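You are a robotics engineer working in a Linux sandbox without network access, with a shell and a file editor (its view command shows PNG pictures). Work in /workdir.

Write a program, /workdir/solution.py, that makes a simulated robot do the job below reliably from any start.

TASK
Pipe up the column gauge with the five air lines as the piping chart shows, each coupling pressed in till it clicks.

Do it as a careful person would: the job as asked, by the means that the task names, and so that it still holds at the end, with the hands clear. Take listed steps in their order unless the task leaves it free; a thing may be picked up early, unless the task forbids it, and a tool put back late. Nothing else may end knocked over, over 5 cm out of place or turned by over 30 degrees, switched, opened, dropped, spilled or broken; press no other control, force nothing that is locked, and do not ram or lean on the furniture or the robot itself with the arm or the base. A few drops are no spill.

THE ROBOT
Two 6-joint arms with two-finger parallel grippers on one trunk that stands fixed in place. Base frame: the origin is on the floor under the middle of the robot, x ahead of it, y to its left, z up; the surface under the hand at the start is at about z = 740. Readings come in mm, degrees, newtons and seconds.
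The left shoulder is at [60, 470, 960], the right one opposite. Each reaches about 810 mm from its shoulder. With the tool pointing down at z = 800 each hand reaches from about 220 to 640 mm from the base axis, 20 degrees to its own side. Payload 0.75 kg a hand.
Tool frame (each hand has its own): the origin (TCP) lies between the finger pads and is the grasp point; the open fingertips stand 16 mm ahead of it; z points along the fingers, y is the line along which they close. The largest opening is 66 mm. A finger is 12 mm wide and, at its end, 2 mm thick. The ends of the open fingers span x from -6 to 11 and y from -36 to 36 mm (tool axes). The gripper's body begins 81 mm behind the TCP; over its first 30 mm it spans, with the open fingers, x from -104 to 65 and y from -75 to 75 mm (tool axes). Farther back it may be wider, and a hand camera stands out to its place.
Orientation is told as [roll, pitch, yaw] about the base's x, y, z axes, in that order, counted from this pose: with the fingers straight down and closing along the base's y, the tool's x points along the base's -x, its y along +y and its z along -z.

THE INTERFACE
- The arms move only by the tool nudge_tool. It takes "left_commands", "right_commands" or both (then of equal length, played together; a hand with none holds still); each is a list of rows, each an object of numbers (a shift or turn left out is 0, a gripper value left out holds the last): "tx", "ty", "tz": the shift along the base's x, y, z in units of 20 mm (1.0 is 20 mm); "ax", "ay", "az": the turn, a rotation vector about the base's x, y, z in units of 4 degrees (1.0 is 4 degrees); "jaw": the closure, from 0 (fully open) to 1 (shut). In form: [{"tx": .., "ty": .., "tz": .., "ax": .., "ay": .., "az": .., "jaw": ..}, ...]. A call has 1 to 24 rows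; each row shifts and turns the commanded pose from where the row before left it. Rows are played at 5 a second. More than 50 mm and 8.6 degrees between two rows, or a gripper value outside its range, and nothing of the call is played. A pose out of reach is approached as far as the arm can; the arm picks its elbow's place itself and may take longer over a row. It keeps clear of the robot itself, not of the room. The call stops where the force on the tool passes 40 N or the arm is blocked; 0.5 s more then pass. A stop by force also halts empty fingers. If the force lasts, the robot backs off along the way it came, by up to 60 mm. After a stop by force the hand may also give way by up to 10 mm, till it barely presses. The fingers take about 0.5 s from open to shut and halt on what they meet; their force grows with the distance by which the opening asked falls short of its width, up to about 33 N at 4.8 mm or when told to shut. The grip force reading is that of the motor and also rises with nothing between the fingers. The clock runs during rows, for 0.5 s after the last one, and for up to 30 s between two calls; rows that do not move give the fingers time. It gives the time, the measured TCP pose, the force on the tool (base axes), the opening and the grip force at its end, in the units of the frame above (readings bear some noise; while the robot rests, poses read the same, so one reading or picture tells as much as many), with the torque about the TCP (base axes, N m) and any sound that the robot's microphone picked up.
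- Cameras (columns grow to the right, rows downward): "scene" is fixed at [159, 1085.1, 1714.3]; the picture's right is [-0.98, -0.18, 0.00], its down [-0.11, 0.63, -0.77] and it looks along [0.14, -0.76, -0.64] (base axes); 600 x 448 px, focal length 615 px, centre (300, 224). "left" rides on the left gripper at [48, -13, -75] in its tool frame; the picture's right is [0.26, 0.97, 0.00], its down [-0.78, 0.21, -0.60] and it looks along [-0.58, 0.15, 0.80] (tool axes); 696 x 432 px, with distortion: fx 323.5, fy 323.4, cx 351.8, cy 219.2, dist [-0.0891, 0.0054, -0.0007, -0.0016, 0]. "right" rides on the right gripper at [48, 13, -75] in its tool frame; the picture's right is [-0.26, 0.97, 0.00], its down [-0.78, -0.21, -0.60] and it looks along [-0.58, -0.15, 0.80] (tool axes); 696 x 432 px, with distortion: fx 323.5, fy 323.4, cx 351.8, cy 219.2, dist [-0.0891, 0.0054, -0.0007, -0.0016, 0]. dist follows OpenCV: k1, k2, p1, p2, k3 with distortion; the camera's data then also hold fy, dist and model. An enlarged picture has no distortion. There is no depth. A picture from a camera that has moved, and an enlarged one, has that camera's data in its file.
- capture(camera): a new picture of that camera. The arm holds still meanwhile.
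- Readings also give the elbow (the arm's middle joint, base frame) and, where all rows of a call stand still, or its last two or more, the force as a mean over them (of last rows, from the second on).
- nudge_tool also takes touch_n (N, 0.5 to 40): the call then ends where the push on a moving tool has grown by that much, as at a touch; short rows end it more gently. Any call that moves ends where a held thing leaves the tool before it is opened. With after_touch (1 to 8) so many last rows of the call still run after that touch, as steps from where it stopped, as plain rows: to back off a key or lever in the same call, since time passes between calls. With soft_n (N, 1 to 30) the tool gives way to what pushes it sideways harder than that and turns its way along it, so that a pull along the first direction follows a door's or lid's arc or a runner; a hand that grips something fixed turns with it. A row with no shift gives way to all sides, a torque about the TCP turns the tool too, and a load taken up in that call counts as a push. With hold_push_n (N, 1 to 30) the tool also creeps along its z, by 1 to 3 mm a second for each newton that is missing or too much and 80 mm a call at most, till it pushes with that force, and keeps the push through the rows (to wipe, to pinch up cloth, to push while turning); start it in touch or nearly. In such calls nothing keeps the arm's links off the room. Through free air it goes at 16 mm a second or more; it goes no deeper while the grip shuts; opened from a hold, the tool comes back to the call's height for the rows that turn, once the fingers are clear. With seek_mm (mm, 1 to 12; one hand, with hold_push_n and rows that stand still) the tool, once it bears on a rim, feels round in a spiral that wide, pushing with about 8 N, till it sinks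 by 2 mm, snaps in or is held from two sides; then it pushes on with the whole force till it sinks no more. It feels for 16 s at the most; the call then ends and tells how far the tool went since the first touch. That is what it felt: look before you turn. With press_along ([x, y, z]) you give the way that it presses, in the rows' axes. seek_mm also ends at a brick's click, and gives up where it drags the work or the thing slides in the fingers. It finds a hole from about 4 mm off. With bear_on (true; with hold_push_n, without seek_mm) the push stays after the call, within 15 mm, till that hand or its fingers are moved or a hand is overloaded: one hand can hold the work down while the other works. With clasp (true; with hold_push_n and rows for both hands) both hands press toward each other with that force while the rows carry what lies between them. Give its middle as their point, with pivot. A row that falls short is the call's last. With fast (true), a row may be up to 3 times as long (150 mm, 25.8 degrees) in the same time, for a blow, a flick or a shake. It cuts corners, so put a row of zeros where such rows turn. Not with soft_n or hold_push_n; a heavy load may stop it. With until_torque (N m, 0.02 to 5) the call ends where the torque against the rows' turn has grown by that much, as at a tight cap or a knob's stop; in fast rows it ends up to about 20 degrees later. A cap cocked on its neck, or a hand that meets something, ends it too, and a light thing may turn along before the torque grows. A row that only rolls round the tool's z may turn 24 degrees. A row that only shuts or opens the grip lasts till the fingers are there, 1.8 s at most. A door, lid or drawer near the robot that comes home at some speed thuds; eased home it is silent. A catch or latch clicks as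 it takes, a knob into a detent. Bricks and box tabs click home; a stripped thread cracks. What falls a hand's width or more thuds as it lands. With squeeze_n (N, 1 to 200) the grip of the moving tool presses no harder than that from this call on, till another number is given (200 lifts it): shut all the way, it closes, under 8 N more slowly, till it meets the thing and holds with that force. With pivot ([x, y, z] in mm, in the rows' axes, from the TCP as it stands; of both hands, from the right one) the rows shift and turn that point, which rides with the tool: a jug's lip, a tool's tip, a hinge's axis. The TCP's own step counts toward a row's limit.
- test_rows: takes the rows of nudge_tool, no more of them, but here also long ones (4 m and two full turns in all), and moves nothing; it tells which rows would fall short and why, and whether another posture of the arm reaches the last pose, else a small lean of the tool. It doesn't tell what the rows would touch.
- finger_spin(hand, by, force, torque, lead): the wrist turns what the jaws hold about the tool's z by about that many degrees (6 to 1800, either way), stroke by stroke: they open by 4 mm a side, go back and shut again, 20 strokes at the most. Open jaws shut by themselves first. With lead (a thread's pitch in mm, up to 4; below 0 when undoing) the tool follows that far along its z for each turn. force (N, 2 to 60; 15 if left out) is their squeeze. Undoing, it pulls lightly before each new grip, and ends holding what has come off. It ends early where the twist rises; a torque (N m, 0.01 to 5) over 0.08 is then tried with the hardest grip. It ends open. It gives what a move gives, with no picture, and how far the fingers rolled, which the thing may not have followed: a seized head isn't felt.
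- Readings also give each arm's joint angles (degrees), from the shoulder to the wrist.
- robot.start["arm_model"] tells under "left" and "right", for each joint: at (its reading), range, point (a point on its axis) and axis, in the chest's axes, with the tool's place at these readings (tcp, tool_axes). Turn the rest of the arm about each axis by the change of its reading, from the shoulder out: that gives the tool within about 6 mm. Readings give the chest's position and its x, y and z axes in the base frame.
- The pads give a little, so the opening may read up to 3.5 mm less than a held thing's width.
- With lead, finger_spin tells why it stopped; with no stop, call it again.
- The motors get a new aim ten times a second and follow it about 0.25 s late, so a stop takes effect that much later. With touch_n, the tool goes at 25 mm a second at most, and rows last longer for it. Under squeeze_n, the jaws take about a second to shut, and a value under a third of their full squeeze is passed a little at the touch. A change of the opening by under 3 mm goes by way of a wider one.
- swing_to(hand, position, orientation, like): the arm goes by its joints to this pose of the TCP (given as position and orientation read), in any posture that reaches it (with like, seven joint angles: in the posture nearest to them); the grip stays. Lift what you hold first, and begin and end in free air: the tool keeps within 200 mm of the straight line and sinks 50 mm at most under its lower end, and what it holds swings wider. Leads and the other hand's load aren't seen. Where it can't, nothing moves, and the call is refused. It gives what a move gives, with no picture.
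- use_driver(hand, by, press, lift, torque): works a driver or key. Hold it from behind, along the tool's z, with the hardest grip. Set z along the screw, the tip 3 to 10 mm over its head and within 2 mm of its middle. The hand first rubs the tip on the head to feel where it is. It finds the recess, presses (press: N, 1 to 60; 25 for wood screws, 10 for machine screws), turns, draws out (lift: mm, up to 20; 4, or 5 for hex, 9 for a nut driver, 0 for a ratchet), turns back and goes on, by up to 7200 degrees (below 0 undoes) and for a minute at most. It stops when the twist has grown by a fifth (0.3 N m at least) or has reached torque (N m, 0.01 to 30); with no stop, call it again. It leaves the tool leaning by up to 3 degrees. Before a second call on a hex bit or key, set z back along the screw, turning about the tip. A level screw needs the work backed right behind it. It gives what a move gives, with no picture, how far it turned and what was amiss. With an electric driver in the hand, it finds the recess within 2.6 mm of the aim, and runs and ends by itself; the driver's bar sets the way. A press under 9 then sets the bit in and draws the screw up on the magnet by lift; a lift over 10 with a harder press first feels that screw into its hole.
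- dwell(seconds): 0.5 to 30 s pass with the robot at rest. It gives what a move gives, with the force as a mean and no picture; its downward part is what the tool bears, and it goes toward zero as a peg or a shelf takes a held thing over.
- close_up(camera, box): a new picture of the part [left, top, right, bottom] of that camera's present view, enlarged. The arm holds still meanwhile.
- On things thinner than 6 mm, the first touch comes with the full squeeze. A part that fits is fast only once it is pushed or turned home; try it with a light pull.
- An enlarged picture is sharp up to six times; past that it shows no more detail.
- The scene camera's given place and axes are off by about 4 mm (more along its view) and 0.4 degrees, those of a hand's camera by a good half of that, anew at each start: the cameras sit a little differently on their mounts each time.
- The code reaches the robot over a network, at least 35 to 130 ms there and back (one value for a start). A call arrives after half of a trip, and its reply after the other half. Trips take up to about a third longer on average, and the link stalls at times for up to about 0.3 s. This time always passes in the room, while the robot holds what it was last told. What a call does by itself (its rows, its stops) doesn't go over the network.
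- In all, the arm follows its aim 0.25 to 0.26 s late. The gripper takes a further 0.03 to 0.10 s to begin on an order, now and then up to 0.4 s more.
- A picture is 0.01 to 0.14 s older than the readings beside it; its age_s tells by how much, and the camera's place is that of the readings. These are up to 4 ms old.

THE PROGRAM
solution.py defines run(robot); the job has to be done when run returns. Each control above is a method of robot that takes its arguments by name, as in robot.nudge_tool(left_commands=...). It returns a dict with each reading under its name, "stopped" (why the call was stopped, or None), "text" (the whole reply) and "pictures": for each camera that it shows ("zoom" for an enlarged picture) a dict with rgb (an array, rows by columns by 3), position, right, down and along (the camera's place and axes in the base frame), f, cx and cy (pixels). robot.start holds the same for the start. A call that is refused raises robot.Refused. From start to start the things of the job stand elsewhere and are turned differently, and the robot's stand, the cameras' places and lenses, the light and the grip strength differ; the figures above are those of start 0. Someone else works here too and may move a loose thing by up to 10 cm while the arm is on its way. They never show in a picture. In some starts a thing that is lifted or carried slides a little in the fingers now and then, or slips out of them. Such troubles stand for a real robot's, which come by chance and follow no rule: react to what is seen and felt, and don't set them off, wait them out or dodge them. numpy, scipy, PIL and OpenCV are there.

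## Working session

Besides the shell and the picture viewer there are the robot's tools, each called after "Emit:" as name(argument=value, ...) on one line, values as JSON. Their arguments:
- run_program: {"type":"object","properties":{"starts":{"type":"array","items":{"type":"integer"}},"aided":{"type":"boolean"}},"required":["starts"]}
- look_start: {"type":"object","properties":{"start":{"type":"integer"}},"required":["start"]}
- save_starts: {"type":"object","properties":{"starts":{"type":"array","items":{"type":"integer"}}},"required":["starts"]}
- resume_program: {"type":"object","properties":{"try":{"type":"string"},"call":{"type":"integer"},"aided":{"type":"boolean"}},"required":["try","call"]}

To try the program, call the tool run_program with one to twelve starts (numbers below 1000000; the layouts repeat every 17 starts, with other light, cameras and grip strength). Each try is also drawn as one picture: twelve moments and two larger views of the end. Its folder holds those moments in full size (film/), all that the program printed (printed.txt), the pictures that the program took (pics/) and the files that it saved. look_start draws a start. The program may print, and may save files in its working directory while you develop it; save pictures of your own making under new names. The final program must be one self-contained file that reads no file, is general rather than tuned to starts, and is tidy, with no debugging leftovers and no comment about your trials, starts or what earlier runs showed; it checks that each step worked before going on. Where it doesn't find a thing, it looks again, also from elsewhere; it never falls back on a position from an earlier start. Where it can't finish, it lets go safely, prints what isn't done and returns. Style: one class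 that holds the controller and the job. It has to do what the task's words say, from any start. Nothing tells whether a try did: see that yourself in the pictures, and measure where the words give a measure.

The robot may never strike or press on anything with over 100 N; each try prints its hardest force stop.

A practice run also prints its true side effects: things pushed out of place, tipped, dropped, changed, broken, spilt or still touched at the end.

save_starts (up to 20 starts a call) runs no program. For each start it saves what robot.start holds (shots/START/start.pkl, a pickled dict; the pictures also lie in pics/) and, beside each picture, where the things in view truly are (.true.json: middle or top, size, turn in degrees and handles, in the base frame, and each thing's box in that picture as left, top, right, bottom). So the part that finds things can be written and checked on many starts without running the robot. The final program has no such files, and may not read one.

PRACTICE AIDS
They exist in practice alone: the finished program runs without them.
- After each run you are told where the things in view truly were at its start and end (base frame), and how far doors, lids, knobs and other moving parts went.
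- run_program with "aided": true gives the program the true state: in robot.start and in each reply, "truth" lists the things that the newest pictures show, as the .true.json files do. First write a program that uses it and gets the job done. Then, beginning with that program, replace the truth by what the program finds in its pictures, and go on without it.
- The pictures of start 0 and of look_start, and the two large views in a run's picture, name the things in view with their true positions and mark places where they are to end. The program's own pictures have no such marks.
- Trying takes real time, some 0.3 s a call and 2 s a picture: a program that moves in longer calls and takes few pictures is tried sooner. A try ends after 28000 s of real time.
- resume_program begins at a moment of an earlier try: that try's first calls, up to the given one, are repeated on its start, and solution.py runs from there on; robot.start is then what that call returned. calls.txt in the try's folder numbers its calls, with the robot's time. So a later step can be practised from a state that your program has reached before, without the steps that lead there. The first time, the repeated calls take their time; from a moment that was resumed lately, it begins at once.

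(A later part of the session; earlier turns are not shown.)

```bash
cd /workdir && sed -n 1,400p src/c_job.py
```

```text
class GaugePiper:
    """Drives the two arms and does the job."""

    def __init__(self, robot):
        self.robot = robot
        self.reading = robot.start
        self.lens, self.mount = {}, {}
        for hand in SIDE:
            self.lens[hand] = make_view(robot.start["pictures"][hand])
            tcp, axes = self.pose(hand)
            self.mount[hand] = (self.lens[hand].p - tcp) @ axes, axes.T @ self.lens[hand].R
        self.row_origin, self.row_axes = None, np.eye(3)
        self.camera_error = {hand: np.zeros(6) for hand in SIDE}    # turn and shift, high over the table
        self.port_offsets = {hand: {} for hand in SIDE}             # port -> where the hand found it instead
        self.loose, self.courses, self.strands, self.crossings = {}, {}, {}, []
        self.seated = {}                                            # port -> colour
        self.moves = {colour: [] for colour in CHART}               # where it was laid since it was last plugged
        self.missed_grips, self.missed_ports = [], []
        self.held = NOMINAL_HOLD
        self.clicked = False

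    # ------------------------------------------------------------------------------------------ moving

    def call(self, name, **arguments):
        reply = getattr(self.robot, name)(**arguments)
        if "left_position" in reply:
            self.reading = reply
        self.clicked |= any(word in str(reply.get("heard", "")) for word in ("snap", "click"))
        dbg_call(self, name, arguments, reply)  #D
        return reply

    def pose(self, hand):
        turned = Rotation.from_euler("xyz", self.reading[hand + "_orientation"], degrees=True).as_matrix()
        return np.array(self.reading[hand + "_position"], float), turned @ np.diag([-1.0, 1, -1])

    def opening(self, hand):
        return self.reading[hand + "_grip_width"]

    def holds(self, hand):
        return 9 < self.opening(hand) < 14.2

    def play(self, paths, step=40, opening=None, rest=0, **options):
        """Move hands through poses, counted from where they are measured to be. False if stopped."""
        rows = {}
        for hand, path in paths.items():
            rows[hand] = []
            for (p, R), (q, S) in zip([self.pose(hand)] + path, path):
                shift, swing = q - p, turn_of(S @ R.T)
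                count = int(np.ceil(max(norm(shift) / step, norm(swing) / 8.4, 1)))
                rows[hand] += [row_of(shift / count, swing / count)] * count
        count = max(map(len, rows.values())) + rest
        jaw = {} if opening is None else {"jaw": 1 - opening / FULL_OPENING}
        for first in range(0, count, 24):
            commands = {hand + "_commands": [{**row, **jaw} for row in (own + [{}] * (count - len(own)))[first:first + 24]]
                        for hand, own in rows.items()}
            if self.call("nudge_tool", **commands, **options)["stopped"]:
                return False
        return True

    def move(self, hand, tcp, axes=None, **options):
        return self.play({hand: [(tcp, self.pose(hand)[1] if axes is None else axes)]}, **options)

    def shift(self, hand, by, **options):
        return self.move(hand, self.pose(hand)[0] + by, **options)

    def set_fingers(self, hand, opening):
        self.call("nudge_tool", **{hand + "_commands": [{"jaw": 1 - opening / FULL_OPENING}]})

    def felt(self, hand, *rows):
        """The mean force on the tool once it has come to rest after these rows."""
        reply = self.call("nudge_tool", **{hand + "_commands": [*rows, {}, {}, {}]})
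        return np.array(reply.get(hand + "_mean force", reply[hand + "_contact_force"]), float)

    def bear(self, hand, point, force, wanted):
        """Change the force on a point of the tool toward a wanted one, by flexing the soft joints."""
        tcp, axes = self.pose(hand)
        base, elbow, wrist = shoulder(hand), np.array(self.reading[hand + "_elbow"]), tcp - HAND_LENGTH * axes[:, 2]
        across = unit(np.cross(UP, wrist - base))
        joints = np.array([UP, across, across, unit(wrist - elbow), unit(np.cross(wrist - elbow, axes[:, 2])), axes[:, 2]])
        pivots = np.array([base, base, elbow, wrist, wrist, wrist])
        flex = np.cross(joints, tcp + axes @ point - pivots) @ (force - wanted) * 0.8e-3 / JOINT_STIFFNESS
        shift, swing = flex @ np.cross(joints, tcp - pivots), np.degrees(flex @ joints)
        share = 8 / max(norm(shift), 8)
        return self.felt(hand, row_of(share * shift, share * swing))

    def come_down(self, hand, tcp, axes, heights, within=0.8, **options):
        """Lower the tool over a point in stages; each stage makes up for what the soft joints left."""
        for height in heights:
            if not self.move(hand, tcp + height * UP, axes, step=12, **options):
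                return False
        for _ in range(4):
            miss = tcp + heights[-1] * UP - self.pose(hand)[0]
            if norm(miss[:2]) < within and abs(miss[2]) < 3:
                break
            if not self.move(hand, self.pose(hand)[0] + miss * [1, 1, 0.5], axes, **options):
                break
        dbg("   down miss", tcp + heights[-1] * UP - self.pose(hand)[0], _)  #D
        return norm((tcp - self.pose(hand)[0])[:2]) < 4

    def route(self, hand, tcp, yaw, lean, tether=None):
        """The shortest way to a pose that suits the wrist; the hand turns upright if it has to."""
        start, axes = self.pose(hand)
        yaw0, lean0 = yaw_and_lean(axes)
        hubs = []
        for share in (0, 0.5, 1):
            out = (start + share * (tcp - start) - shoulder(hand)) * [1, 1, 0]
            hub = shoulder(hand) + unit(out) * np.clip(norm(out), 290, 500)
            hub[2] = max(start[2] + share * (tcp[2] - start[2]), CARRY_Z)
            if self.row_origin is not None:
                hub -= self.row_axes[:, 0] * max(self.from_row(hub)[0] + 110, 0)
            hubs.append(hub)
        best = (np.inf, None)
        for swing in (wrap(yaw - yaw0), wrap(yaw - yaw0) - np.copysign(360, wrap(yaw - yaw0))):
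            ways = [[]] + [[(*hub, yaw0, 0), (*hub, yaw0 + swing, 0)] for hub in hubs]
            ways += [[(*hubs[0], yaw0, 0), (*hubs[2], yaw0 + swing, 0)]]
            for way in ways:
                corners = np.array([(*start, yaw0, lean0), *way, (*tcp, yaw0 + swing, lean)])
                steps = np.concatenate([np.linspace(a, b, 2 + int(max(norm(b[:3] - a[:3]) / 35, norm(b[3:] - a[3:]) / 8)))[1:]
                                        for a, b in zip(corners, corners[1:])])
                path = [(s[:3], tool_axes(*s[3:])) for s in steps]
                best = min(best, (self.route_cost(hand, path, tether), path), key=lambda pair: pair[0])
        if best[0] > 100: dbg("   route cost", best[0], len(best[1]))  #D
        return best[1]

    def route_cost(self, hand, path, tether):
        cost, before = len(path), None
        for tcp, axes in path:
            now = posture(hand, tcp, axes)
            if now is None:
                cost += 200
                continue
            if before and max(abs(now.roll - before.roll), abs(now.spin - before.spin)) > 50:
                cost += 1000
            cost += 0.5 * max(18 - now.bend, 0) + 300 * self.collides(tcp, axes)
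            if tether:
                cost += max(norm(tcp - tether[0]) - tether[1], 0)
            before = now
        return cost

    def travel(self, hand, tcp, yaw, lean, tether=None, **options):
        done = self.play({hand: self.route(hand, tcp, yaw, lean, tether)}, rest=1, **options)
        p, R = self.pose(hand)
        if not done or norm(p - tcp) > 30 or self.reading[hand + "_joint angles"][5] < 0: dbg("   travel", done, p - tcp, turn_of(R @ tool_axes(yaw, lean).T), self.reading[hand + "_joint angles"])  #D
        return done and norm(p - tcp) < 45 and norm(turn_of(R @ tool_axes(yaw, lean).T)) < 10

    def rise(self, hand, z=CARRY_Z, **options):
        tcp = self.pose(hand)[0]
        return tcp[2] > z - 10 or self.shift(hand, (z - tcp[2]) * UP, **{"step": 20, **options})

    def park(self, hand):
        self.travel(hand, np.array([300, 430 * SIDE[hand], 1080]), 180, 0)

    # ------------------------------------------------------------------------------------------ looking

    def picture(self, hand, box, error=np.zeros(6)):
        """An enlarged picture, with the tool's pose and the fingers as they stand in it."""
        view = make_view(self.call("close_up", camera=hand, box=[float(b) for b in box])["pictures"]["zoom"])
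        offset, mounted = self.mount[hand]
        view.tcp = view.p - view.R @ mounted.T @ offset + error[3:]
        view.R = turn(error[:3]) @ view.R
        view.axes = view.R @ mounted.T
        view.p = view.tcp + view.axes @ offset
        view.fingers = [view.tcp + finger_points(self.opening(hand), side) @ view.axes.T for side in (1, -1)]
        return view

    def picture_of(self, hand, points):
        lens, (tcp, axes), (offset, mounted) = self.lens[hand], self.pose(hand), self.mount[hand]
        lens.p, lens.R = tcp + axes @ offset, axes @ mounted
        pixels, size = project(lens, points), np.array(lens.rgb.shape[1::-1])
        half = size / 2 * np.clip(1.12 * np.max(np.ptp(pixels, axis=0) / size), 1 / 6, 0.98)
        middle = np.clip((pixels.min(0) + pixels.max(0)) / 2, half, size - half)
        return self.picture(hand, np.r_[middle - half, middle + half])

    def look_down(self, x, y, apart=270):
        """Pictures of a strip across the table, from both hands, in the part of the view clear of the fingers."""
        paths = {}
        for hand, side in SIDE.items():
            eye = np.array([np.clip(x - 170, 215, 390), y + side * apart, TABLE_Z + 430])
            tilt = 22.5 + bearing([eye[2] - TABLE_Z, x - eye[0]])
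            offset, mounted = self.mount[hand]
            axes = turn(-self.camera_error[hand][:3]) @ turn([0, -tilt, 0]) @ np.array([[0, 1, 0], [1, 0, 0], [0, 0, -1]]) @ mounted.T
            tcp = eye - axes @ offset
            paths[hand] = self.route(hand, tcp, *yaw_and_lean(axes))[:-1] + [(tcp, axes)]
        self.play(paths, opening=0, rest=3)
        height, width = self.lens["left"].rgb.shape[:2]
        return [(hand, self.picture(hand, [left * width, 0, (left + 0.475) * width, 0.475 * height], self.camera_error[hand]))
                for hand in SIDE for left in (0.07, 0.455)]

    def find_ports(self):
        """Place the row of ports and, with it, learn how each hand's camera is off."""
        sightings = {hand: [] for hand in SIDE}
        for attempt, (x, y, apart) in enumerate(((520, 0, 230), (620, 0, 230), (570, 0, 330), (440, 0, 230), (700, 0, 180))):
            for hand, view in self.look_down(x, y, apart):
                sightings[hand] += [(view, nut) for nut in find_nuts(top_view(view, NUT_Z))]
            matched = {hand: [(*seen[k], port) for k, port in match_row([nut for _, nut in seen])] for hand, seen in sightings.items()}
            if min(len({port for _, _, port in found}) for found in matched.values()) < (6 if attempt < 2 else 4):
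                continue

            def misses(x):
                errors = x[3:].reshape(2, 6)
                terms = [x[2:3] / 2, (errors / [3.5, 3.5, 3.5, 6, 6, 6]).ravel()]
                for error, found in zip(errors, matched.values()):
                    for view, nut, port in found:
                        eye = view.tcp + error[3:] + turn(error[:3]) @ (view.p - view.tcp)
                        ray = turn(error[:3]) @ (nut - view.p)
                        spot = eye + ray * (NUT_Z - eye[2]) / ray[2]
                        terms.append((spot - PORTS[port] * level(x[2] + 90))[:2] / 2 - x[:2] / 2)
                return np.concatenate(terms)

            first = np.median([nut[:2] - [0, PORTS[port]] for found in matched.values() for _, nut, port in found], 0)
            fit = least_squares(misses, np.r_[first, np.zeros(13)], loss="soft_l1")
            dbg("ROW", fit.x, [len(f) for f in matched.values()], np.median(np.abs(fit.fun[13:])), np.abs(fit.fun[:13]).max())  #D
            if np.median(np.abs(fit.fun[13:])) < 2 and np.abs(fit.fun[:13]).max() < 3.5:
                self.row_origin, self.row_axes = np.r_[fit.x[:2], NUT_Z], turn([0, 0, fit.x[2]])
                self.camera_error = dict(zip(SIDE, fit.x[3:].reshape(2, 6)))
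                return True
        return False

    def free_ports(self, colour):
        return [port for port in CHART[colour] if port not in self.seated]

    def survey(self, again=0):
        """Find the loose couplings and the hoses; each time it is done again, from somewhat elsewhere."""
        nudge = 35 * np.array([np.sin(2.4 * again), 2 * np.sin(1.3 * again)])
        tops = [top_view(view, LYING_Z) for ahead in (-85, -225)
                for _, view in self.look_down(*(self.row_origin[:2] + [ahead, 30] + nudge))]
        self.read_table(tops)

    def read_table(self, tops):
        untouched = [colour for colour in CHART if len(self.free_ports(colour)) == 2]
        whole = join_tops(tops, self.row_origin[:2] + [-320, -600], (290, 1240), untouched)
        found = []
        for top in tops:
            for colour in filter(self.free_ports, CHART):
                for end in find_couplings(top, colour):
                    end.score *= 1 - 0.3 * ramp(norm((end.p - top.eye)[:2]), 250, 500)
                    found.append(end)
        self.loose = {colour: [] for colour in CHART}
        for end in sorted(found, key=lambda end: -end.score * 0.5**len(self.misses_at(end))):
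            x, y, _ = self.from_row(end.p)
            if (TABLE_FRONT - 20 < x < BLOCK_FRONT + 10 and abs(y - 20) < 600
                    and len(self.loose[end.colour]) < len(self.free_ports(end.colour))
                    and all(norm(end.p - other.p) > (35 if other.colour == end.colour else 9) for other in self.ends())):
                self.loose[end.colour].append(end)
        self.read_hoses(whole)
        dbg_survey(self, whole, tops)  #D

    def read_hoses(self, whole):
        """Follow each unfinished line, and see which lies on which and how much room each coupling has."""
        courses = {}
        for colour in filter(self.free_ports, CHART):
            tips = [self.port(port)[:2] for port in CHART[colour] if port in self.seated]
            tips = hose_tips(whole, colour, tips + [(end.p - 17 * level(end.yaw))[:2] for end in self.loose[colour]])
            if len(tips) == 2:
                courses[colour] = trace_hose(whole, colour, tips)
        self.crossings = find_crossings(whole, courses, self.loose)
        self.courses = {colour: course + whole.corner for colour, course in courses.items()}
        self.strands = find_strands(whole)
        for colour, course in self.courses.items():
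            self.strands[colour] = self.strands[colour][cdist(self.strands[colour], course).min(1) < 7]
        if "black" not in courses:
            self.strands["black"] = np.zeros((0, 2))
        for end in self.ends():
            body = end.p[:2] + patch(range(-20, 10, 2), (-6, -2, 2, 6)) @ turn([0, 0, -end.yaw])[:2, :2]
            self.strands[end.colour] = np.r_[self.strands[end.colour], body]
        for end in self.ends():
            end.clearance = clearance(self.strands, end.colour, end.p, end.yaw)

    def ends(self):
        return [end for ends in self.loose.values() for end in ends]

    def misses_at(self, end):
        """The hands that have failed to take this coupling where it lies."""
        return [hand for colour, p, hand in self.missed_grips if colour == end.colour and norm(p - end.p) < 30]

    # ------------------------------------------------------------------------------------------ planning

    def port(self, name):
        return self.row_origin + PORTS[name] * self.row_axes[:, 1]

    def from_row(self, points):
        return (points - self.row_origin) @ self.row_axes

    def collides(self, tcp, axes):
        """Whether the hand would meet the blocks, a seated coupling or what stands behind the ports."""
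        if self.row_origin is None:
            return False
        x, y, z = self.from_row(tcp + HAND @ axes.T).T
        tops = np.select([x > 70, x > 32, x > BLOCK_FRONT - 6], [250, 75, 2], -np.inf)
        tops[(np.abs(y - 30) > 430) & (x < 70)] = -np.inf
        for port in self.seated:
            tops[np.hypot(x, y - PORTS[port]) < 20] = 34
        return bool(np.any(z < tops))

    def plan_grip(self, hand, centre, yaw, lean=GRIP_LEAN, skews=(0, 6, -6, 12, -12)):
        """How this hand can grip a lying coupling, or None."""
        for skew in skews:
            tcp, axes = grip_pose(centre, yaw, lean, skew)
            low, high = posture(hand, tcp, axes), posture(hand, tcp + 90 * UP, axes)
            if low and high and abs(low.spin - high.spin) < 50 and not self.collides(tcp, axes):
                cost = abs(wrap(2 * skew)) / 2 + 0.4 * max(low.reach - 560, 0) + max(15 - min(low.bend, high.bend), 0)
                return SimpleNamespace(skew=skew, lean=lean, cost=cost)
        return None

    def plan_plug(self, hand, port):
        """The tool's yaw for pressing a coupling into this port and how far ahead the hand lines up, or None."""
        best = None
        for azimuth in range(-60, 61, 5):
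            yaw = bearing(self.row_axes[:, 0]) + 180 + azimuth
            axes = tool_axes(yaw, GRIP_LEAN - 90)
            tcp = self.port(port) + 28 * UP - 10 * level(yaw + 180)
            there = posture(hand, tcp, axes)
            for ahead in (130, 100, 70):
                before = posture(hand, tcp + 50 * UP - ahead * self.row_axes[:, 0], axes)
                if there and before and before.reach > 230 and abs(there.spin - before.spin) < 60 and not self.collides(tcp, axes):
                    cost = (0.15 * abs(azimuth) + 0.6 * max(38 - there.bend, 0) + 0.5 * max(20 - before.bend, 0)
                            + 0.3 * max(there.reach - 550, 0) + 0.5 * max(abs(there.spin) - 155, 0) + 0.1 * (130 - ahead)
                            + 12 * sum(miss[:2] == (port, hand) and abs(wrap(miss[2] - yaw)) < 15 for miss in self.missed_ports))
                    if best is None or cost < best.cost:
                        best = SimpleNamespace(yaw=yaw, ahead=ahead, cost=cost)
                    break
        return best

    def readiness(self, centre, yaw, ports, plugs):
        """The cost of taking a coupling from such a place straight to one of these ports; inf if no hand can."""
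        costs = [np.inf]
        for hand in SIDE:
            ways = [plugs[hand, port].cost for port in ports if plugs[hand, port]]
            grip = ways and self.plan_grip(hand, centre, yaw)
            if grip:
                costs.append(grip.cost + min(ways))
        return min(costs)

    def spots(self):
        """Places on the table, well away from its edges and from the blocks."""
        return [self.row_origin + self.row_axes @ [x, y, LYING_Z - NUT_Z]
                for x in range(TABLE_FRONT + 45, -100, 35) for y in range(-490, 531, 40)]

    def prospect(self, colour, place, port, far_port, plugs):
        """How well the far end will lie once the first is in its port: the hose turns it and pushes it outward."""
        out = (place - self.port(port)) * [1, 1, 0]
        pushed = self.port(port) + unit(out) * (LINE_LENGTH[colour] - ARCH)
        brink = norm(out) < LINE_LENGTH[colour] - 150 and self.from_row(pushed)[0] < TABLE_FRONT + 25
        return min(self.readiness(place, bearing(out), [far_port], plugs), 40) + 80 * brink

    def plan_drag(self, hand, far, port, far_port, plugs):
        """Where the first end has to be carried on its way, so that the far end comes to lie well: (cost, place)."""
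        length = LINE_LENGTH[far.colour]
        best = (np.inf, None)
        if norm((far.p - self.port(port))[:2]) < length - 60:
            best = (0.6 * self.prospect(far.colour, far.p, port, far_port, plugs), None)
        span = np.sqrt(length**2 - (CARRY_Z - LYING_Z)**2)
        for spot in self.spots():
            pull = norm(far.p - spot) - span
            lands, yaw = spot + span * unit(far.p - spot), bearing(far.p - spot)
            if pull < 20 or norm((lands - self.port(port))[:2]) > length - 90 or self.from_row(lands)[0] > -85:
                continue
            way = spot + (CARRY_Z - LYING_Z) * UP
            if 8 + pull / 25 < best[0] and posture(hand, way, tool_axes(yaw + 180, 0)):
                cost = (8 + pull / 25 + 0.6 * self.prospect(far.colour, lands, port, far_port, plugs)
                        + 4 * min(clutter(self.strands, far.colour, lands, 30), 4)
                        + 0.03 * max(self.from_row(way)[0] + 170, 0))
                best = min(best, (cost, SimpleNamespace(p=way, yaw=yaw + 180)), key=lambda pair: pair[0])
        return best

    def anchor(self, end):
        """Where the rest of a line is seated or lies, and how far from there this end is best laid down."""
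        length, tether = LINE_LENGTH[end.colour], self.tether(end.colour)
        others = [other.p for other in self.loose[end.colour] if other is not end]
        if tether or others:
            return (tether[0], tether[1] - ARCH) if tether else (others[0], length - 30)
        return np.r_[self.courses.get(end.colour, [end.p[:2]])[-1], LYING_Z], length + 80

    def plan_lay_down(self, hand, end, grip, plugs):
        """A clear place to which this hand can move a coupling and from which it can be plugged: (cost, place)."""
        free, tether = self.free_ports(end.colour), self.tether(end.colour)
        source, stretch = self.anchor(end)
        best = (np.inf, None)
        for spot in self.spots():
            if norm(spot - end.p) < 45 + end.tail or tether and norm(spot - source) > tether[1] - 30:
                continue
            cost = (norm(spot - end.p) / 40 + 0.05 * max(min(norm(spot - self.port(port)) for port in free) - 200, 0)
                    + 15 * sum(norm(spot - tried) < 50 for tried in self.moves[end.colour])
                    + 0.3 * max(TABLE_FRONT + min(1.5 * end.tail, 130) - self.from_row(spot)[0], 0))
            natural = bearing(spot - source)
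            cost += 0.15 * max(stretch - norm(spot - source), 0) + 0.3 * max(abs(wrap(natural - end.yaw)) - 90, 0)
            for twist in (0, 30, -30, 60, -60):
                held = spot - end.tail * level(natural + twist)
                ahead = self.from_row(held)[0]
                if cost + abs(twist) / 10 > best[0] or not TABLE_FRONT + 30 < ahead < BLOCK_FRONT - 40:
                    continue
                there = self.plan_grip(hand, held, natural + twist, grip.lean, [grip.skew])
                if there:
                    ready = [min(self.readiness(spot, natural + twist / 3 + swing, free, plugs), 70) for swing in (-18, 18)]
                    total = (cost + abs(twist) / 10 + there.cost + np.mean(ready)
                             + 8 * min(clutter(self.strands, end.colour, spot, 35), 6))
                    place = SimpleNamespace(p=spot, held=held, yaw=natural + twist)
                    best = min(best, (total, place), key=lambda pair: pair[0])
```

```bash
cd /workdir && sed -n 401,840p src/c_job.py
```

```text
                    break
        return best

    def tether(self, colour):
        """The seated end of a line and how far from it the other end may be carried, or None."""
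        for port in CHART[colour]:
            if port in self.seated:
                return self.port(port) + 30 * UP, LINE_LENGTH[colour] - 50
        return None

    def trouble(self, hand, end):
        """How badly a coupling lies: among other lines, poorly seen, or missed before."""
        misses = self.misses_at(end)
        crowding = 80 if end.clearance < 5 else 40 * ramp(end.clearance, 13, 8)
        return crowding + 20 * len(misses) + 15 * misses.count(hand) + 120 * max(0.55 - end.score, 0)

    def depth(self, colour):
        """Lines are taken from the top of the heap, so that none drags another along."""
        return (45 if len(self.free_ports(colour)) == 2 else 80) * min(sum(lower == colour for _, lower in self.crossings), 2)

    def hindrance(self, colour, port, far):
        """How much the hose would be in the way afterwards: slack on the table, or a loop across free ports."""
        if len(self.free_ports(colour)) == 1:
            right, left = sorted(PORTS[name] for name in CHART[colour])
            return 18 * sum(right < PORTS[name] < left for name in PORTS if name not in self.seated)
        slack = LINE_LENGTH[colour] - norm((far.p - self.port(port))[:2]) if far else 0
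        return 10 + 0.25 * max(slack - 130, 0) + 0.03 * max(-PORTS[port], 0)

    def plugging_steps(self, hand, end, plugs):
        grip, free = self.plan_grip(hand, end.p, end.yaw), self.free_ports(end.colour)
        far = next((other for other in self.loose[end.colour] if other is not end), None)
        for port in free:
            if not grip or not plugs[hand, port]:
                continue
            cost, drag = 0, None
            if len(free) == 2:
                far_port = free[1 - free.index(port)]
                cost, drag = self.plan_drag(hand, far, port, far_port, plugs) if far else (60, None)
                cost += 25 * bool(far and (end.p - far.p) @ (self.port(port) - self.port(far_port)) < 0)
            cost += self.trouble(hand, end) + grip.cost + 0.5 * plugs[hand, port].cost
            cost += 15 * sum(miss[0] == port for miss in self.missed_ports)
            rank = self.depth(end.colour) + self.hindrance(end.colour, port, far)
            yield SimpleNamespace(cost=cost, rank=rank, hand=hand, end=end, grip=grip, port=port, plug=plugs[hand, port], drag=drag)

    def moving_steps(self, hand, end, plugs):
        """A coupling may be moved with any grip; among other lines or after a miss an upright one is surest."""
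        upright = self.misses_at(end) or end.clearance < 11 or end.tail
        leans = (0, 18, GRIP_LEAN, -15) if upright else (GRIP_LEAN, 18, 0, -15)
        for about in (0, 180):
            grips = (self.plan_grip(hand, end.p, end.yaw, lean, about + np.array([0, 10, -10])) for lean in leans)
            grip = next(filter(None, grips), None)
            if grip:
                cost, spot = self.plan_lay_down(hand, end, grip, plugs)
                cost = 45 + 0.7 * self.trouble(hand, end) + grip.cost + 0.5 * cost + about / 20
                rank = 0.5 * self.depth(end.colour) + 15 * len(self.moves[end.colour])
                yield SimpleNamespace(cost=cost, rank=rank, hand=hand, end=end, grip=grip, port=None, spot=spot)

    def hose_grips(self, colour):
        """Places on a hose by which its far end can be fetched; each stands in for a coupling with that tail."""
        course = self.courses.get(colour, np.zeros((0, 2)))
        start = ARCH - 20 if self.tether(colour) else 17
        for k in range(len(course) - 25, 10, -25):
            along = start + np.linalg.norm(np.diff(course[:k:5], axis=0), axis=1).sum()
            p, yaw = np.r_[course[k], LYING_Z], bearing(course[k + 10] - course[k - 10])
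            tail = max(LINE_LENGTH[colour] - along, 40)
            if TABLE_FRONT + 20 < self.from_row(p)[0] < BLOCK_FRONT - 30 and along > 2.4 * start and tail < 260:
                yield SimpleNamespace(colour=colour, p=p, yaw=yaw, tail=tail, score=0.5 - tail / 800,
                                      clearance=clearance(self.strands, colour, p, yaw) - 4)

    def choose(self):
        """The next step: plug a coupling that lies well, else move one to a better place, if need be by its hose."""
        plugs = {(hand, port): self.plan_plug(hand, port) for hand in SIDE for port in PORTS}

        def steps_of(kind, ends):
            return [step for end in ends for hand in SIDE for step in kind(hand, end, plugs) if step.cost < np.inf]

        steps = steps_of(self.plugging_steps, self.ends())
        if not any(step.cost + self.depth(step.end.colour) < 45 for step in steps):
            steps += steps_of(self.moving_steps, self.ends())
            for colour in CHART:
                usable = {id(step.end) for step in steps if step.end.colour == colour and len(self.misses_at(step.end)) < 3}
                if len(usable) < min(len(self.free_ports(colour)), 1):
                    steps += steps_of(self.moving_steps, self.hose_grips(colour))
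        dbg_steps(self, steps)  #D
        return min(steps, key=lambda step: step.cost + step.rank, default=None)

    # ------------------------------------------------------------------------------------------ handling

    def locate_lying(self, hand, end):
        """Find a coupling anew, from over the place where it was seen; None if it is gone."""
        view = self.picture_of(hand, end.p + 67 * STAR[[0, 1, 3, 4]])
        top = top_view(view, end.p[2])
        found = [other for other in find_couplings(top, end.colour) if norm(other.p - end.p) < 65]
        if not found:
            dbg_top(self, top, found, save=True)  #D
            return None
        best = max(found, key=lambda other: other.score - 0.003 * norm(other.p - end.p))
        dbg("   lying %.2f" % best.score, best.p - end.p)  #D
        return best if fit_lying(view, best, range(-14, 15, 7), 3) or best.score > 0.5 else None

    def approach(self, hand, end, grip):
        over = grip_pose(end.p, end.yaw, grip.lean, grip.skew)[0]
        return self.travel(hand, np.r_[over[:2], CARRY_Z - 20], end.yaw + grip.skew, grip.lean, opening=FULL_OPENING)

    def hover(self, hand, end, grip):
        """Bring the open fingers close over a lying coupling. Gives the tool's pose for gripping it, or None."""
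        for _ in range(3):
            if not self.approach(hand, end, grip):
                return None
            planned, end = end, self.locate_lying(hand, end)
            if end and norm((end.p - planned.p)[:2]) < 35 and abs(wrap(end.yaw - planned.yaw)) < 20:
                break
            if not (end and self.plan_grip(hand, end.p, end.yaw, grip.lean, [grip.skew])):
                return None
        tcp, axes = grip_pose(end.p, end.yaw, grip.lean, grip.skew)
        self.move(hand, tcp + 55 * UP, axes, opening=LOOK_OPENING)
        if not self.come_down(hand, tcp, axes, (35, 22), within=2.5):
            return None
        view = self.picture_of(hand, end.p + 34 * STAR[[0, 1, 3, 4]])
        if not fit_lying(view, end, (-4, 0, 4), 8):
            fit_lying(view, end, (-10, -5, 0, 5, 10), 17)
        return grip_pose(end.p, end.yaw, grip.lean, grip.skew)

    def pick(self, hand, end, grip):
        """Grip a lying coupling, sliding the fingers down close beside it, and lift it. True if it is held."""
        goal = self.hover(hand, end, grip)
        if not goal:
            return False
        tcp, axes = goal
        self.move(hand, tcp + 18 * UP, axes, opening=PICK_OPENING, rest=1)
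        if not self.come_down(hand, tcp, axes, (13, 8), within=1.2, touch_n=15):
            return False
        self.set_fingers(hand, SNUG_OPENING)
        for touch in (6, 11):
            self.move(hand, tcp - 5 * UP, axes, step=5, touch_n=touch)
            dbg("   touch", self.pose(hand)[0] - tcp, self.reading["stopped"] is not None, self.reading[hand + "_contact_force"])  #D
            if self.pose(hand)[0][2] < tcp[2] + 3:
                break
        if self.pose(hand)[0][2] > tcp[2] + 7:
            return False
        self.set_fingers(hand, 0)
        dbg("   width", self.opening(hand))  #D
        lifted = self.holds(hand) and self.rise(hand, step=15) and self.holds(hand)
        if not lifted: dbg("   then", self.opening(hand))  #D
        return lifted

    def pick_hose(self, hand, end, grip):
        """Grip a hose where it lies on the table, and lift it. True if it is held."""
        if not self.approach(hand, end, grip):
            return False
        place = end.p
        for height in (45, 30):
            top = top_view(self.picture_of(hand, place + 45 * STAR[[0, 1, 3, 4]]), TABLE_Z + 3)
            points = find_strands(top)[end.colour]
            dbg_top(self, top, [], save=True)  #D
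            if len(points) < 10:
                return False
            nearest = points[cdist(points, [place[:2]]).argmin()]
            place = np.r_[points[cdist(points, [nearest])[:, 0] < 8].mean(0), LYING_Z]
            tcp, axes = grip_pose(place, end.yaw, grip.lean, grip.skew)
            dbg("   hose", place - end.p)  #D
            if norm(place - end.p) > 40 or not self.come_down(hand, tcp, axes, (height + 10, height), within=2):
                return False
        self.set_fingers(hand, 24)
        self.come_down(hand, tcp, axes, (18,), touch_n=10)
        for touch in (6, 9):
            self.move(hand, tcp - 18 * UP, axes, step=5, touch_n=touch)
            dbg("   touch", self.pose(hand)[0] - tcp, self.reading["stopped"] is not None, self.reading[hand + "_contact_force"])  #D
        self.set_fingers(hand, 0)
        dbg("   width", self.opening(hand))  #D
        return self.opening(hand) > 1 and self.rise(hand, CARRY_Z + 20, step=15) and self.opening(hand) > 1

    def lay_down(self, hand, spot, grip, tether):
        tcp, axes = grip_pose(spot.held, spot.yaw, grip.lean, grip.skew)
        if self.travel(hand, np.r_[tcp[:2], CARRY_Z], spot.yaw + grip.skew, grip.lean, tether, step=30):
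            self.move(hand, tcp + 25 * UP, axes, step=20)
            self.move(hand, tcp - 10 * UP, step=5, touch_n=6)

    def measure_held(self, hand):
        """See how the coupling sits in the fingers. False if it can't be pressed in like that."""
        tcp, axes = self.pose(hand)
        nominal, middle = NOMINAL_HOLD[1], np.array([0, 0, 11.6])
        frame = np.r_[middle + 31 * nominal[:, 2] + 9 * STAR, middle - 4 * nominal[:, 2] + 7 * STAR]
        view = self.picture_of(hand, tcp + frame @ axes.T)
        swivels = [view.axes @ nominal @ turn([0, swivel, 0]) for swivel in range(-18, 19, 6)]
        fits = []
        for back in (GRIP_BACK, 0):
            groups = [[(view.tcp + view.axes @ [0, 0, z] + back * R[:, 2], R) for R in swivels] for z in range(5, 18, 3)]
            fits.append(fit_coupling(view, groups, 7))
            if fits[0].share > 0.6:
                break
        fit = max(fits, key=lambda fit: fit.share)
        held = (fit.p - view.tcp) @ view.axes, view.axes.T @ fit.R
        dbg("   held %.2f" % fit.share, held[0], turn_of(held[1]))  #D
        if fit.share > 0.45:
            self.held = held
        return fit.share > 0.5 and norm(turn_of(nominal.T @ held[1])) < 18

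    def nose(self):
        """The tip of the held coupling, in the tool frame."""
        return self.held[0] + HALF_LENGTH * self.held[1][:, 2]

    def locate_port(self, hand, place, leaning, span):
        """Look at a port's nut. Gives where the nose has to go and how the camera sees level things lean, or None."""
        tcp, axes = self.pose(hand)
        points = place - 3 * UP + (10 + span) * STAR
        if span < 8:
            points = np.r_[points, tcp + axes @ self.held[0] + 5 * STAR]
        view = self.picture_of(hand, points)
        if span < 8:
            before = view.tcp + view.axes @ self.held[0], view.axes @ self.held[1]
            fit = fit_outline(view, coupling_outline, before, (1, 1, 1, 2, 2, 0.01))
            dbg("   drift %.2f" % fit.share, (fit.p - before[0]) @ view.axes, turn_of(before[1].T @ fit.R))  #D
            if fit.share > 0.45:
                self.held = (fit.p - view.tcp) @ view.axes, view.axes.T @ fit.R
            elif not self.measure_held(hand):
                return None
        nut = fit_nut(view, place, leaning @ self.row_axes, span)
        dbg("   nut %.2f" % nut.share, nut.p - place, turn_of(nut.R))  #D
        if nut.share < 0.55 or norm(nut.p - place) > 1.3 * span + 5:
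            return None
        leaning = nut.R @ self.row_axes.T
        tip = view.tcp + view.axes @ self.nose()
        return tip + (nut.p - tip) @ leaning, leaning

    def aim(self, hand, place, leaning):
        """The tool's pose with the nose's tip at a place and the coupling upright."""
        axes = self.pose(hand)[1]
        axes = turn(np.degrees(np.cross(axes @ self.held[1][:, 2], -leaning[:, 2]))) @ axes
        return place - axes @ self.nose(), axes

    def line_up(self, hand, port, plan, tether=None):
        over = self.port(port) - plan.ahead * self.row_axes[:, 0] + 80 * UP
        return self.travel(hand, over, plan.yaw, GRIP_LEAN - 90, tether, step=30)

    def sight_port(self, hand, port, plan, span):
        """Look for a port's nut, from up to three sides, near where this hand found the nearest other port."""
        known = self.port_offsets[hand]
        place = self.port(port) + (known[min(known, key=lambda other: abs(PORTS[other] - PORTS[port]))] if known else 0)
        frame = np.array([level(plan.yaw), level(plan.yaw + 90), UP]).T
        for stand in ((18 + span, 16, 24), (18 + span, -16, 24), (span, 0, 30)):
            if not self.move(hand, *self.aim(hand, place + frame @ stand, np.eye(3)), step=25, rest=2):
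                return None
            seen = self.locate_port(hand, place, np.eye(3), span)
            if seen:
                dbg("   port off", seen[0] - self.port(port), seen[0] - place)  #D
                return seen
        return None

    def align(self, hand, ports):
        """Learn how far off the hand is in the posture for pressing, at a port that can't be taken for another."""
        for port in ports:
            plan = self.plan_plug(hand, port)
            dbg("ALIGN", hand, port, plan)  #D
            seen = plan and self.line_up(hand, port, plan) and self.sight_port(hand, port, plan, 35)
            if seen:
                self.port_offsets[hand][port] = seen[0] - self.port(port)
            if plan:
                self.line_up(hand, port, plan)
            if seen:
                return

    def plug(self, hand, port, plan, tether):
        """Carry the held coupling to a port, coming from the front, and press it in. True once it has clicked."""
        for _ in range(3):
            if not (self.line_up(hand, port, plan, tether) and self.holds(hand)):
                return False
            seen = self.measure_held(hand) and self.sight_port(hand, port, plan, 15)
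            if seen:
                break
            self.missed_ports.append((port, hand, plan.yaw))
            self.rise(hand, TABLE_Z + 115)
            plan = self.plan_plug(hand, port)
        for sweep in (0, 1, -1, 1):
            if seen and sweep:
                self.sweep(hand, *seen, sweep * SIDE[hand])
            if not (seen and self.come_down(hand, *self.aim(hand, *seen), (18, 11), within=2.5) and self.holds(hand)):
                return False
            seen = self.locate_port(hand, *seen, 5) or self.sight_port(hand, port, plan, 15)
            if not seen:
                return False
            mouth, axes = self.aim(hand, *seen)
            collar = mouth + (axes @ (self.nose() - FINGER_CORNER)) @ seen[1] + 34 * UP - 2 * level(plan.yaw)
            self.clicked = False
            self.insert(hand, mouth, axes)
            if not self.clicked and self.in_socket(hand, seen[0]):
                self.push_home(hand, collar, axes)
                if not self.clicked:
                    self.grip_again(hand, mouth - 9 * UP, axes)
            if self.clicked:
                self.port_offsets[hand][port] = seen[0] - self.port(port)
                return True
            self.move(hand, mouth + 20 * UP, step=6)
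            if not (self.holds(hand) and self.measure_held(hand)):
                return False
        return False

    def sweep(self, hand, place, leaning, side):
        """Draw the nose past the nut, toward the front and then across, to push off a hose that may lie on it."""
        for stroke in ([(16, 19), (-38, 19)], [(-19, 26), (-19, -26)]):
            start, stop = place + (np.array(stroke) * [1, side]) @ self.row_axes[:, :2].T
            self.come_down(hand, *self.aim(hand, start, leaning), (18, 6, -3), within=2, touch_n=12)
            self.move(hand, *self.aim(hand, stop - 3 * UP, leaning), step=8)
            self.shift(hand, 22 * UP, step=10)
        dbg("   swept", side)  #D
        dbg_scene(self, place)  #D

    def insert(self, hand, mouth, axes):
        """Lower the nose into the socket in small steps, feeling round for it if need be, and press it in."""
        def sunk():
            return mouth[2] - self.pose(hand)[0][2]

        self.come_down(hand, mouth, axes, (7, 4))
        force = idle = self.felt(hand)
        for _ in range(12):
            if self.clicked or sunk() > 5.5 or force[2] > idle[2] + 7:
                break
            if force[2] < idle[2] + 2.5:
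                aside = (mouth - self.pose(hand)[0]) * [1, 1, 0] * (sunk() < 0)
                force = self.felt(hand, row_of(aside - 2 * UP, 0 * UP))
            else:
                force = self.bear(hand, self.nose(), force, np.r_[idle[:2], force[2] + 2])
            dbg("      in", self.pose(hand)[0] - mouth, force - idle)  #D
        if sunk() < 4.5 and not self.clicked:
            self.call("nudge_tool", **{hand + "_commands": [{}] * 3}, press_along=[0, 0, -1], hold_push_n=9, seek_mm=4)
            force = self.felt(hand)
            dbg("   seek", self.clicked, self.pose(hand)[0] - mouth, force)  #D
        self.press(hand, self.nose(), force, idle, GRIP_PUSH if sunk() > 4.5 else 0, 16 - sunk())

    def press(self, hand, point, force, idle, hardest, deepest):
        """Press down ever harder, with no force sideways, till it clicks; then ease off."""
        start = self.pose(hand)[0]
        for _ in range(16):
            went = self.pose(hand)[0] - start
            if self.clicked or force[2] > hardest or -went[2] > deepest or norm(went[:2]) > 5:
                break
            force = self.bear(hand, point, force, np.r_[idle[:2] / 2, force[2] + 4])
            dbg("      pr", self.pose(hand)[0] - start, force)  #D
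        dbg("   press", self.clicked, _, self.pose(hand)[0] - start, force)  #D
        for _ in range(3):
            if norm(force - idle) > 5:
                force = self.bear(hand, point, force, idle)

    def in_socket(self, hand, place):
        self.measure_held(hand)
        tcp, axes = self.pose(hand)
        tip = tcp + axes @ self.nose() - place
        dbg("   socket", tip)  #D
        return norm(tip[:2]) < 7 and tip[2] < -3.5

    def push_home(self, hand, collar, axes):
        """Push on the back of the collar, with a finger on each side of the hose; this can't slide as a grip does."""
        for hardest in (24, 30):
            self.set_fingers(hand, 22)
            self.move(hand, collar + 12 * UP, axes, step=10)
            self.come_down(hand, collar, axes, (7,))
            self.set_fingers(hand, HOSE_OPENING)
            self.come_down(hand, collar, axes, (3,))
            force = idle = self.felt(hand)
            for _ in range(8):
                miss = collar - self.pose(hand)[0]
                if self.clicked or force[2] > idle[2] + 5 or miss[2] > 6:
                    break
                force = self.felt(hand, row_of(miss * [0.5, 0.5, 0] - 2.5 * UP, 0 * UP))
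            dbg("   top", self.pose(hand)[0] - collar, force)  #D
            self.press(hand, FINGER_CORNER, force, idle, hardest, 10)
            if self.clicked:
                return

    def grip_again(self, hand, tcp, axes):
        """Take hold of a coupling that stands in its socket unlatched."""
        self.set_fingers(hand, 26)
        self.come_down(hand, tcp, axes, (14, 6, 0), within=1.5)
        self.set_fingers(hand, 0)
        dbg("   again", self.opening(hand))  #D

    def let_go(self, hand):
        """Open the fingers and draw them back along their length, out from under any hose."""
        self.set_fingers(hand, 30)
        axes = self.pose(hand)[1]
        self.shift(hand, -45 * axes[:, 2], step=15)
        self.shift(hand, -45 * axes[:, 2], step=25)
        self.rise(hand)

    def put_back(self, hand, end, grip):
        """Lay a coupling that couldn't be plugged on the table again."""
        self.rise(hand, TABLE_Z + 115)
        ahead = self.from_row(self.pose(hand)[0])[0]
        self.shift(hand, -self.row_axes[:, 0] * max(ahead + 100, 0), step=25)
        if self.holds(hand):
            plugs = {(other, port): self.plan_plug(other, port) for other in SIDE for port in CHART[end.colour]}
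            spot = self.plan_lay_down(hand, end, grip, plugs)[1] or variant(end, held=end.p)
            self.lay_down(hand, spot, grip, self.tether(end.colour))

    def carry_out(self, step):
        hand, end, tether = step.hand, step.end, self.tether(step.end.colour)
        self.park(OTHER[hand])
        if not (self.pick_hose if end.tail else self.pick)(hand, end, step.grip):
            dbg("  PICK FAILED")  #D
            self.missed_grips.append((end.colour, end.p, hand))
        elif step.port is None:
            self.moves[end.colour].append(step.spot.p)
            self.lay_down(hand, step.spot, step.grip, tether and (tether[0], tether[1] - end.tail))
        else:
            if step.drag:
                self.travel(hand, step.drag.p, step.drag.yaw, 0, step=25)
            if self.holds(hand) and self.plug(hand, step.port, step.plug, tether):
                self.seated[step.port], self.moves[end.colour] = end.colour, []
            else:
                dbg("  PLUG FAILED", self.opening(hand))  #D
                dbg_scene(self, self.port(step.port))  #D
                self.missed_ports.append((step.port, hand, step.plug.yaw))
                self.put_back(hand, end, step.grip)
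        self.let_go(hand)

    # ------------------------------------------------------------------------------------------ the job

    def run(self):
        if self.find_ports():
            for hand, ports in LONE_PORTS.items():
                self.park(OTHER[hand])
                self.align(hand, ports)
            fruitless = 0
            while len(self.seated) < len(PORTS) and fruitless < 10:
                done = len(self.seated)
                self.survey(fruitless)
                step = self.choose()
                if step:
                    self.carry_out(step)
                fruitless = 0 if len(self.seated) > done else fruitless + 1
        for hand in SIDE:
            self.park(hand)
        for colour in filter(self.free_ports, CHART):
            print(f"Not done: the {colour} line is not in port {' or '.join(self.free_ports(colour))}.")


def run(robot):
    GaugePiper(robot).run()
```

```bash
cd /workdir && cat src/d_dev.py build.sh x/e5.py rep.py k.py q.py
```

```text
# ---- development only ----
import pickle, time, traceback
np.set_printoptions(precision=1, suppress=True, linewidth=200)
DEV = SimpleNamespace(n=0, pic=0, truth={}, me=None, tops=[], t0=time.time(), states=[])
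def dbg(*a):
    with open('log.txt', 'a') as f: print(*[('%.1f' % x if isinstance(x, float) else x) for x in a], file=f)
def dbg_call(me, name, args, reply):
    DEV.n += 1; DEV.me = me
    if reply.get('truth') is not None and name in ('close_up', 'capture'): DEV.seen = reply['truth']; DEV.all = getattr(DEV, 'all', []) + reply['truth']
    s = reply.get('stopped')
    if s and 'touch_n' not in args and 'seek_mm' not in args: dbg('   STOP call', DEV.n, s[:110])
    if 'out of reach' in reply.get('text', ''): dbg('   REACH call', DEV.n, [l for l in reply['text'].split('\n') if 'out of reach' in l][0][:120])
    if reply.get('heard') and reply['heard'] != 'snap': dbg('   HEARD call', DEV.n, reply['heard'])
def dbg_fit(view, fit):
    pixels, good = fit.pixels, fit.good
    if getattr(view, 'im', None) is None: view.im = view.rgb[..., ::-1].copy()
    for u, g in zip(pixels, good): cv2.circle(view.im, (int(np.clip(u[0], -99, 999) * 16), int(np.clip(u[1], -99, 999) * 16)), 14, (0, 255, 0) if g else (0, 0, 255), -1, cv2.LINE_AA, 4)
    cv2.putText(view.im, str(DEV.n), (5, 22), 0, .7, (255, 0, 255), 2)
    cv2.imwrite('fit%03d.jpg' % DEV.n, view.im)
def dbg_top(me, top, found, save=False):
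    if save: cv2.imwrite('lost%03d.jpg' % DEV.n, top.rgb[::-1, ::-1, ::-1].astype(np.uint8))
    else: DEV.tops.append(top)
def dbg_survey(me, whole, tops):
    im = whole.rgb[::-1, ::-1, ::-1].astype(np.uint8).copy(); lo = whole.corner; px = lambda p: (int(1239 - p[1] + lo[1]), int(289 - p[0] + lo[0])); out = []
    for c, ends in me.loose.items():
        for e in ends:
            cv2.line(im, px(e.p + 24 * level(e.yaw)), px(e.p + 45 * level(e.yaw)), (255, 0, 255), 1); cv2.putText(im, '%s%.1f/%.0f' % (c[:3], e.score, e.clearance), px(e.p + [-22, 30, 0]), 0, .4, (255, 0, 255), 1)
            T = [t['centre'] for t in getattr(DEV, 'all', []) if t['name'] == c + ' coupling']
            out.append('%s(%.0f,%.0f,%.0f s%.2f c%.0f%s)' % (c[:3], *e.p[:2], e.yaw, e.score, e.clearance, ' e%.0f' % min(norm(e.p - t) for t in T) if T else ''))
    DEV.all = []
    for c, course in me.courses.items():
        for p in course[::12]: cv2.circle(im, px(p + [8, 0]), 1, (255, 0, 255), -1)
    cv2.putText(im, str(DEV.n), (5, 22), 0, .7, (255, 0, 255), 2); cv2.imwrite('map%03d.jpg' % DEV.n, im)
    dbg('SURVEY call', DEV.n, 't=%.0f real %.0f' % (me.reading['clock'], time.time() - DEV.t0), *out, *['%s>%s' % (a[:3], b[:3]) for a, b in me.crossings])
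    pickle.dump({k: v for k, v in me.__dict__.items() if k not in ('robot', 'reading')}, open('state%03d.pkl' % DEV.n, 'wb'))
def dbg_steps(me, steps):
    for s in sorted(steps, key=lambda s: s.cost + s.rank)[:1]:
        dbg('STEP', s.hand, s.end.colour, s.end.p[:2], '->', s.port or (s.spot and (s.spot.p[:2], round(s.spot.yaw))), 'cost', float(s.cost), 'rank', s.rank, 'lean', s.grip.lean, 'skew', s.grip.skew, 'tail', round(s.end.tail),
            *(('az', float(wrap(s.plug.yaw - 180)), 'ahead', s.plug.ahead, 'drag', s.drag and s.drag.p[:2]) if s.port else ()))
def dbg_scene(me, X, half=130):
    v = DEV.scene; u = project(v, X); w = min(v.f[0] * half / ((X - v.p) @ v.R[:, 2]), 299); h = w * 448 / 600; u = np.clip(u, [w, h], [600 - w, 448 - h])
    r = me.call('close_up', camera='scene', box=[float(b) for b in (u[0] - w, u[1] - h, u[0] + w, u[1] + h)]); cv2.imwrite('scene%03d.jpg' % DEV.n, r['pictures']['zoom']['rgb'][..., ::-1])
def run(robot):
    DEV.scene = make_view(robot.start['pictures']['scene'])
    me = GaugePiper(robot)
    try:
        me.run()
        me.survey()
        dbg('RESULT', len(me.seated), 'misses', len(me.missed_grips), len(me.missed_ports)); print('RESULT', len(me.seated), 'misses', len(me.missed_grips), len(me.missed_ports))
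    except Exception: dbg(traceback.format_exc()); print(traceback.format_exc())
#!/bin/bash
cd /workdir
if [ "$1" = final ]; then cat src/a_geometry.py src/b_vision.py src/c_job.py | grep -v '#D$' > solution.py
else cat src/a_geometry.py src/b_vision.py src/c_job.py src/d_dev.py $1 > solution.py; fi
python3 -m py_compile solution.py && wc -l solution.py


_choose, _press, _push, _read = GaugePiper.choose, GaugePiper.press, GaugePiper.push_home, GaugePiper.read_table
def choose(me):
    for c in CHART:
        if c != 'red': me.loose[c] = []; me.courses.pop(c, None)
    me.crossings = []
    if not me.seated:
        plugs = {(hand, port): me.plan_plug(hand, port) for hand in SIDE for port in PORTS}
        end = max(me.loose['red'], key=lambda e: e.p[1])
        steps = [s for s in me.plugging_steps('left', end, plugs) if s.port == '2']
        if steps:
            steps[0].drag = None; dbg_steps(me, steps); return steps[0]
    if len(me.seated) == 2: raise RuntimeError('done')
    return _choose(me)
DEV.fake = 1
def press(me, hand, point, force, idle, hardest, deepest):
    return _press(me, hand, point, force, idle, hardest if not DEV.fake else 0, deepest)
def push_home(me, hand, collar, axes):
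    _push(me, hand, collar, axes); DEV.fake = 0
GaugePiper.choose, GaugePiper.press, GaugePiper.push_home = choose, press, push_home
import sys,glob,re
def steps(run):
    out=[]; cur=None; n=0
    for l in open(run+'/log.txt'):
        if l.startswith('SURVEY'): n=int(l.split()[2]); cur=None
        elif l.startswith('STEP'): cur=[n,l.strip()]; out.append(cur)
        elif cur is not None: cur.append(l.strip())
    return out
def short(l): return re.sub(r'\[ ','[',re.sub(r' +',' ',l))
if __name__=='__main__':
    pat=sys.argv[1]; key=sys.argv[2]; tail=int(sys.argv[3]) if len(sys.argv)>3 else 2
    for run in sorted(glob.glob('runs/%s*'%pat) if '_' not in pat else ['runs/'+pat]):
        for s in steps(run):
            k=[i for i,l in enumerate(s[1:],1) if key in l]
            if k:
                w=s[1].split(); i=k[0]
                print(run.split('start')[1],s[0],w[1][0],w[2][:3],short(re.search(r'-> (.*?) cost',s[1]).group(1))[:5],'|',' | '.join(short(l)[:70] for l in s[max(2,i-tail):i+(key not in('PICK FAILED',))]))
from lab import *
from mont import mont
import time,sys,os
# k.py 020s1:397 ... : re-read the table and choose, offline
os.chdir('v'); maps=[]
def redo(run,n):
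    st=pickle.load(open(run+'/state%03d.pkl'%n,'rb')); V=views(run); tops=[]
    me=S.GaugePiper.__new__(S.GaugePiper); me.moves={c:[] for c in S.CHART}; me.__dict__.update(st); me.reading={'clock':0}
    for k,c in enumerate([c for c in V if c<=n][-8:]):
        hand='left' if k%4<2 else 'right'; v=load(V[c],st['mount'],hand); e=st['camera_error'][hand]; off,mt=st['mount'][hand]
        v.tcp=v.tcp+e[3:]; v.R=S.turn(e[:3])@v.R; v.axes=v.R@mt.T; v.p=v.tcp+v.axes@off; v.fingers=[v.tcp+S.finger_points(0,s)@v.axes.T for s in(1,-1)]
        tops.append(S.top_view(v,747))
    return me,tops
if __name__=='__main__':
  for a in sys.argv[1:]:
    run,*ns=a.split(':'); run='../runs/'+run.replace('s','_start')
    for n in map(int,ns):
        me,tops=redo(run,n); S.DEV.n=n; S.dbg=lambda *a:print(*[('%.0f'%x if isinstance(x,float) else x) for x in a],end=' ') if a[0]=='STEP' else 0
        print(run[-2:],n,end=' '); t=time.time(); me.read_table(tops); t1=time.time(); me.choose(); print('%.1f %.1f'%(t1-t,time.time()-t1),['%s>%s'%(a[:3],b[:3]) for a,b in me.crossings],[round(e.clearance) for e in me.ends()])
        maps.append(cv2.imread('map%03d.jpg'%S.DEV.n))
  mont(maps,'m.jpg',2,.75)
from lab import *
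import sys
def me_at(run,n):
    st=pickle.load(open('runs/%s/state%03d.pkl'%(run,n),'rb')); me=S.GaugePiper.__new__(S.GaugePiper); me.__dict__.update(st); return me
if __name__=='__main__':
    me=me_at('020_start11',1005); e=me.ends()[0]; print(e, me.from_row(e.p))
    for h in S.SIDE:
        for lean in (33,18,0):
            for sk in (0,180):
                tcp,ax=S.grip_point(e.p,e.yaw+sk,lean),S.tool_axes(e.yaw+sk,lean)
                print(h,lean,sk,S.posture(h,tcp,ax),S.posture(h,tcp+90*S.UP,ax) is not None,me.collides(tcp,ax))
```

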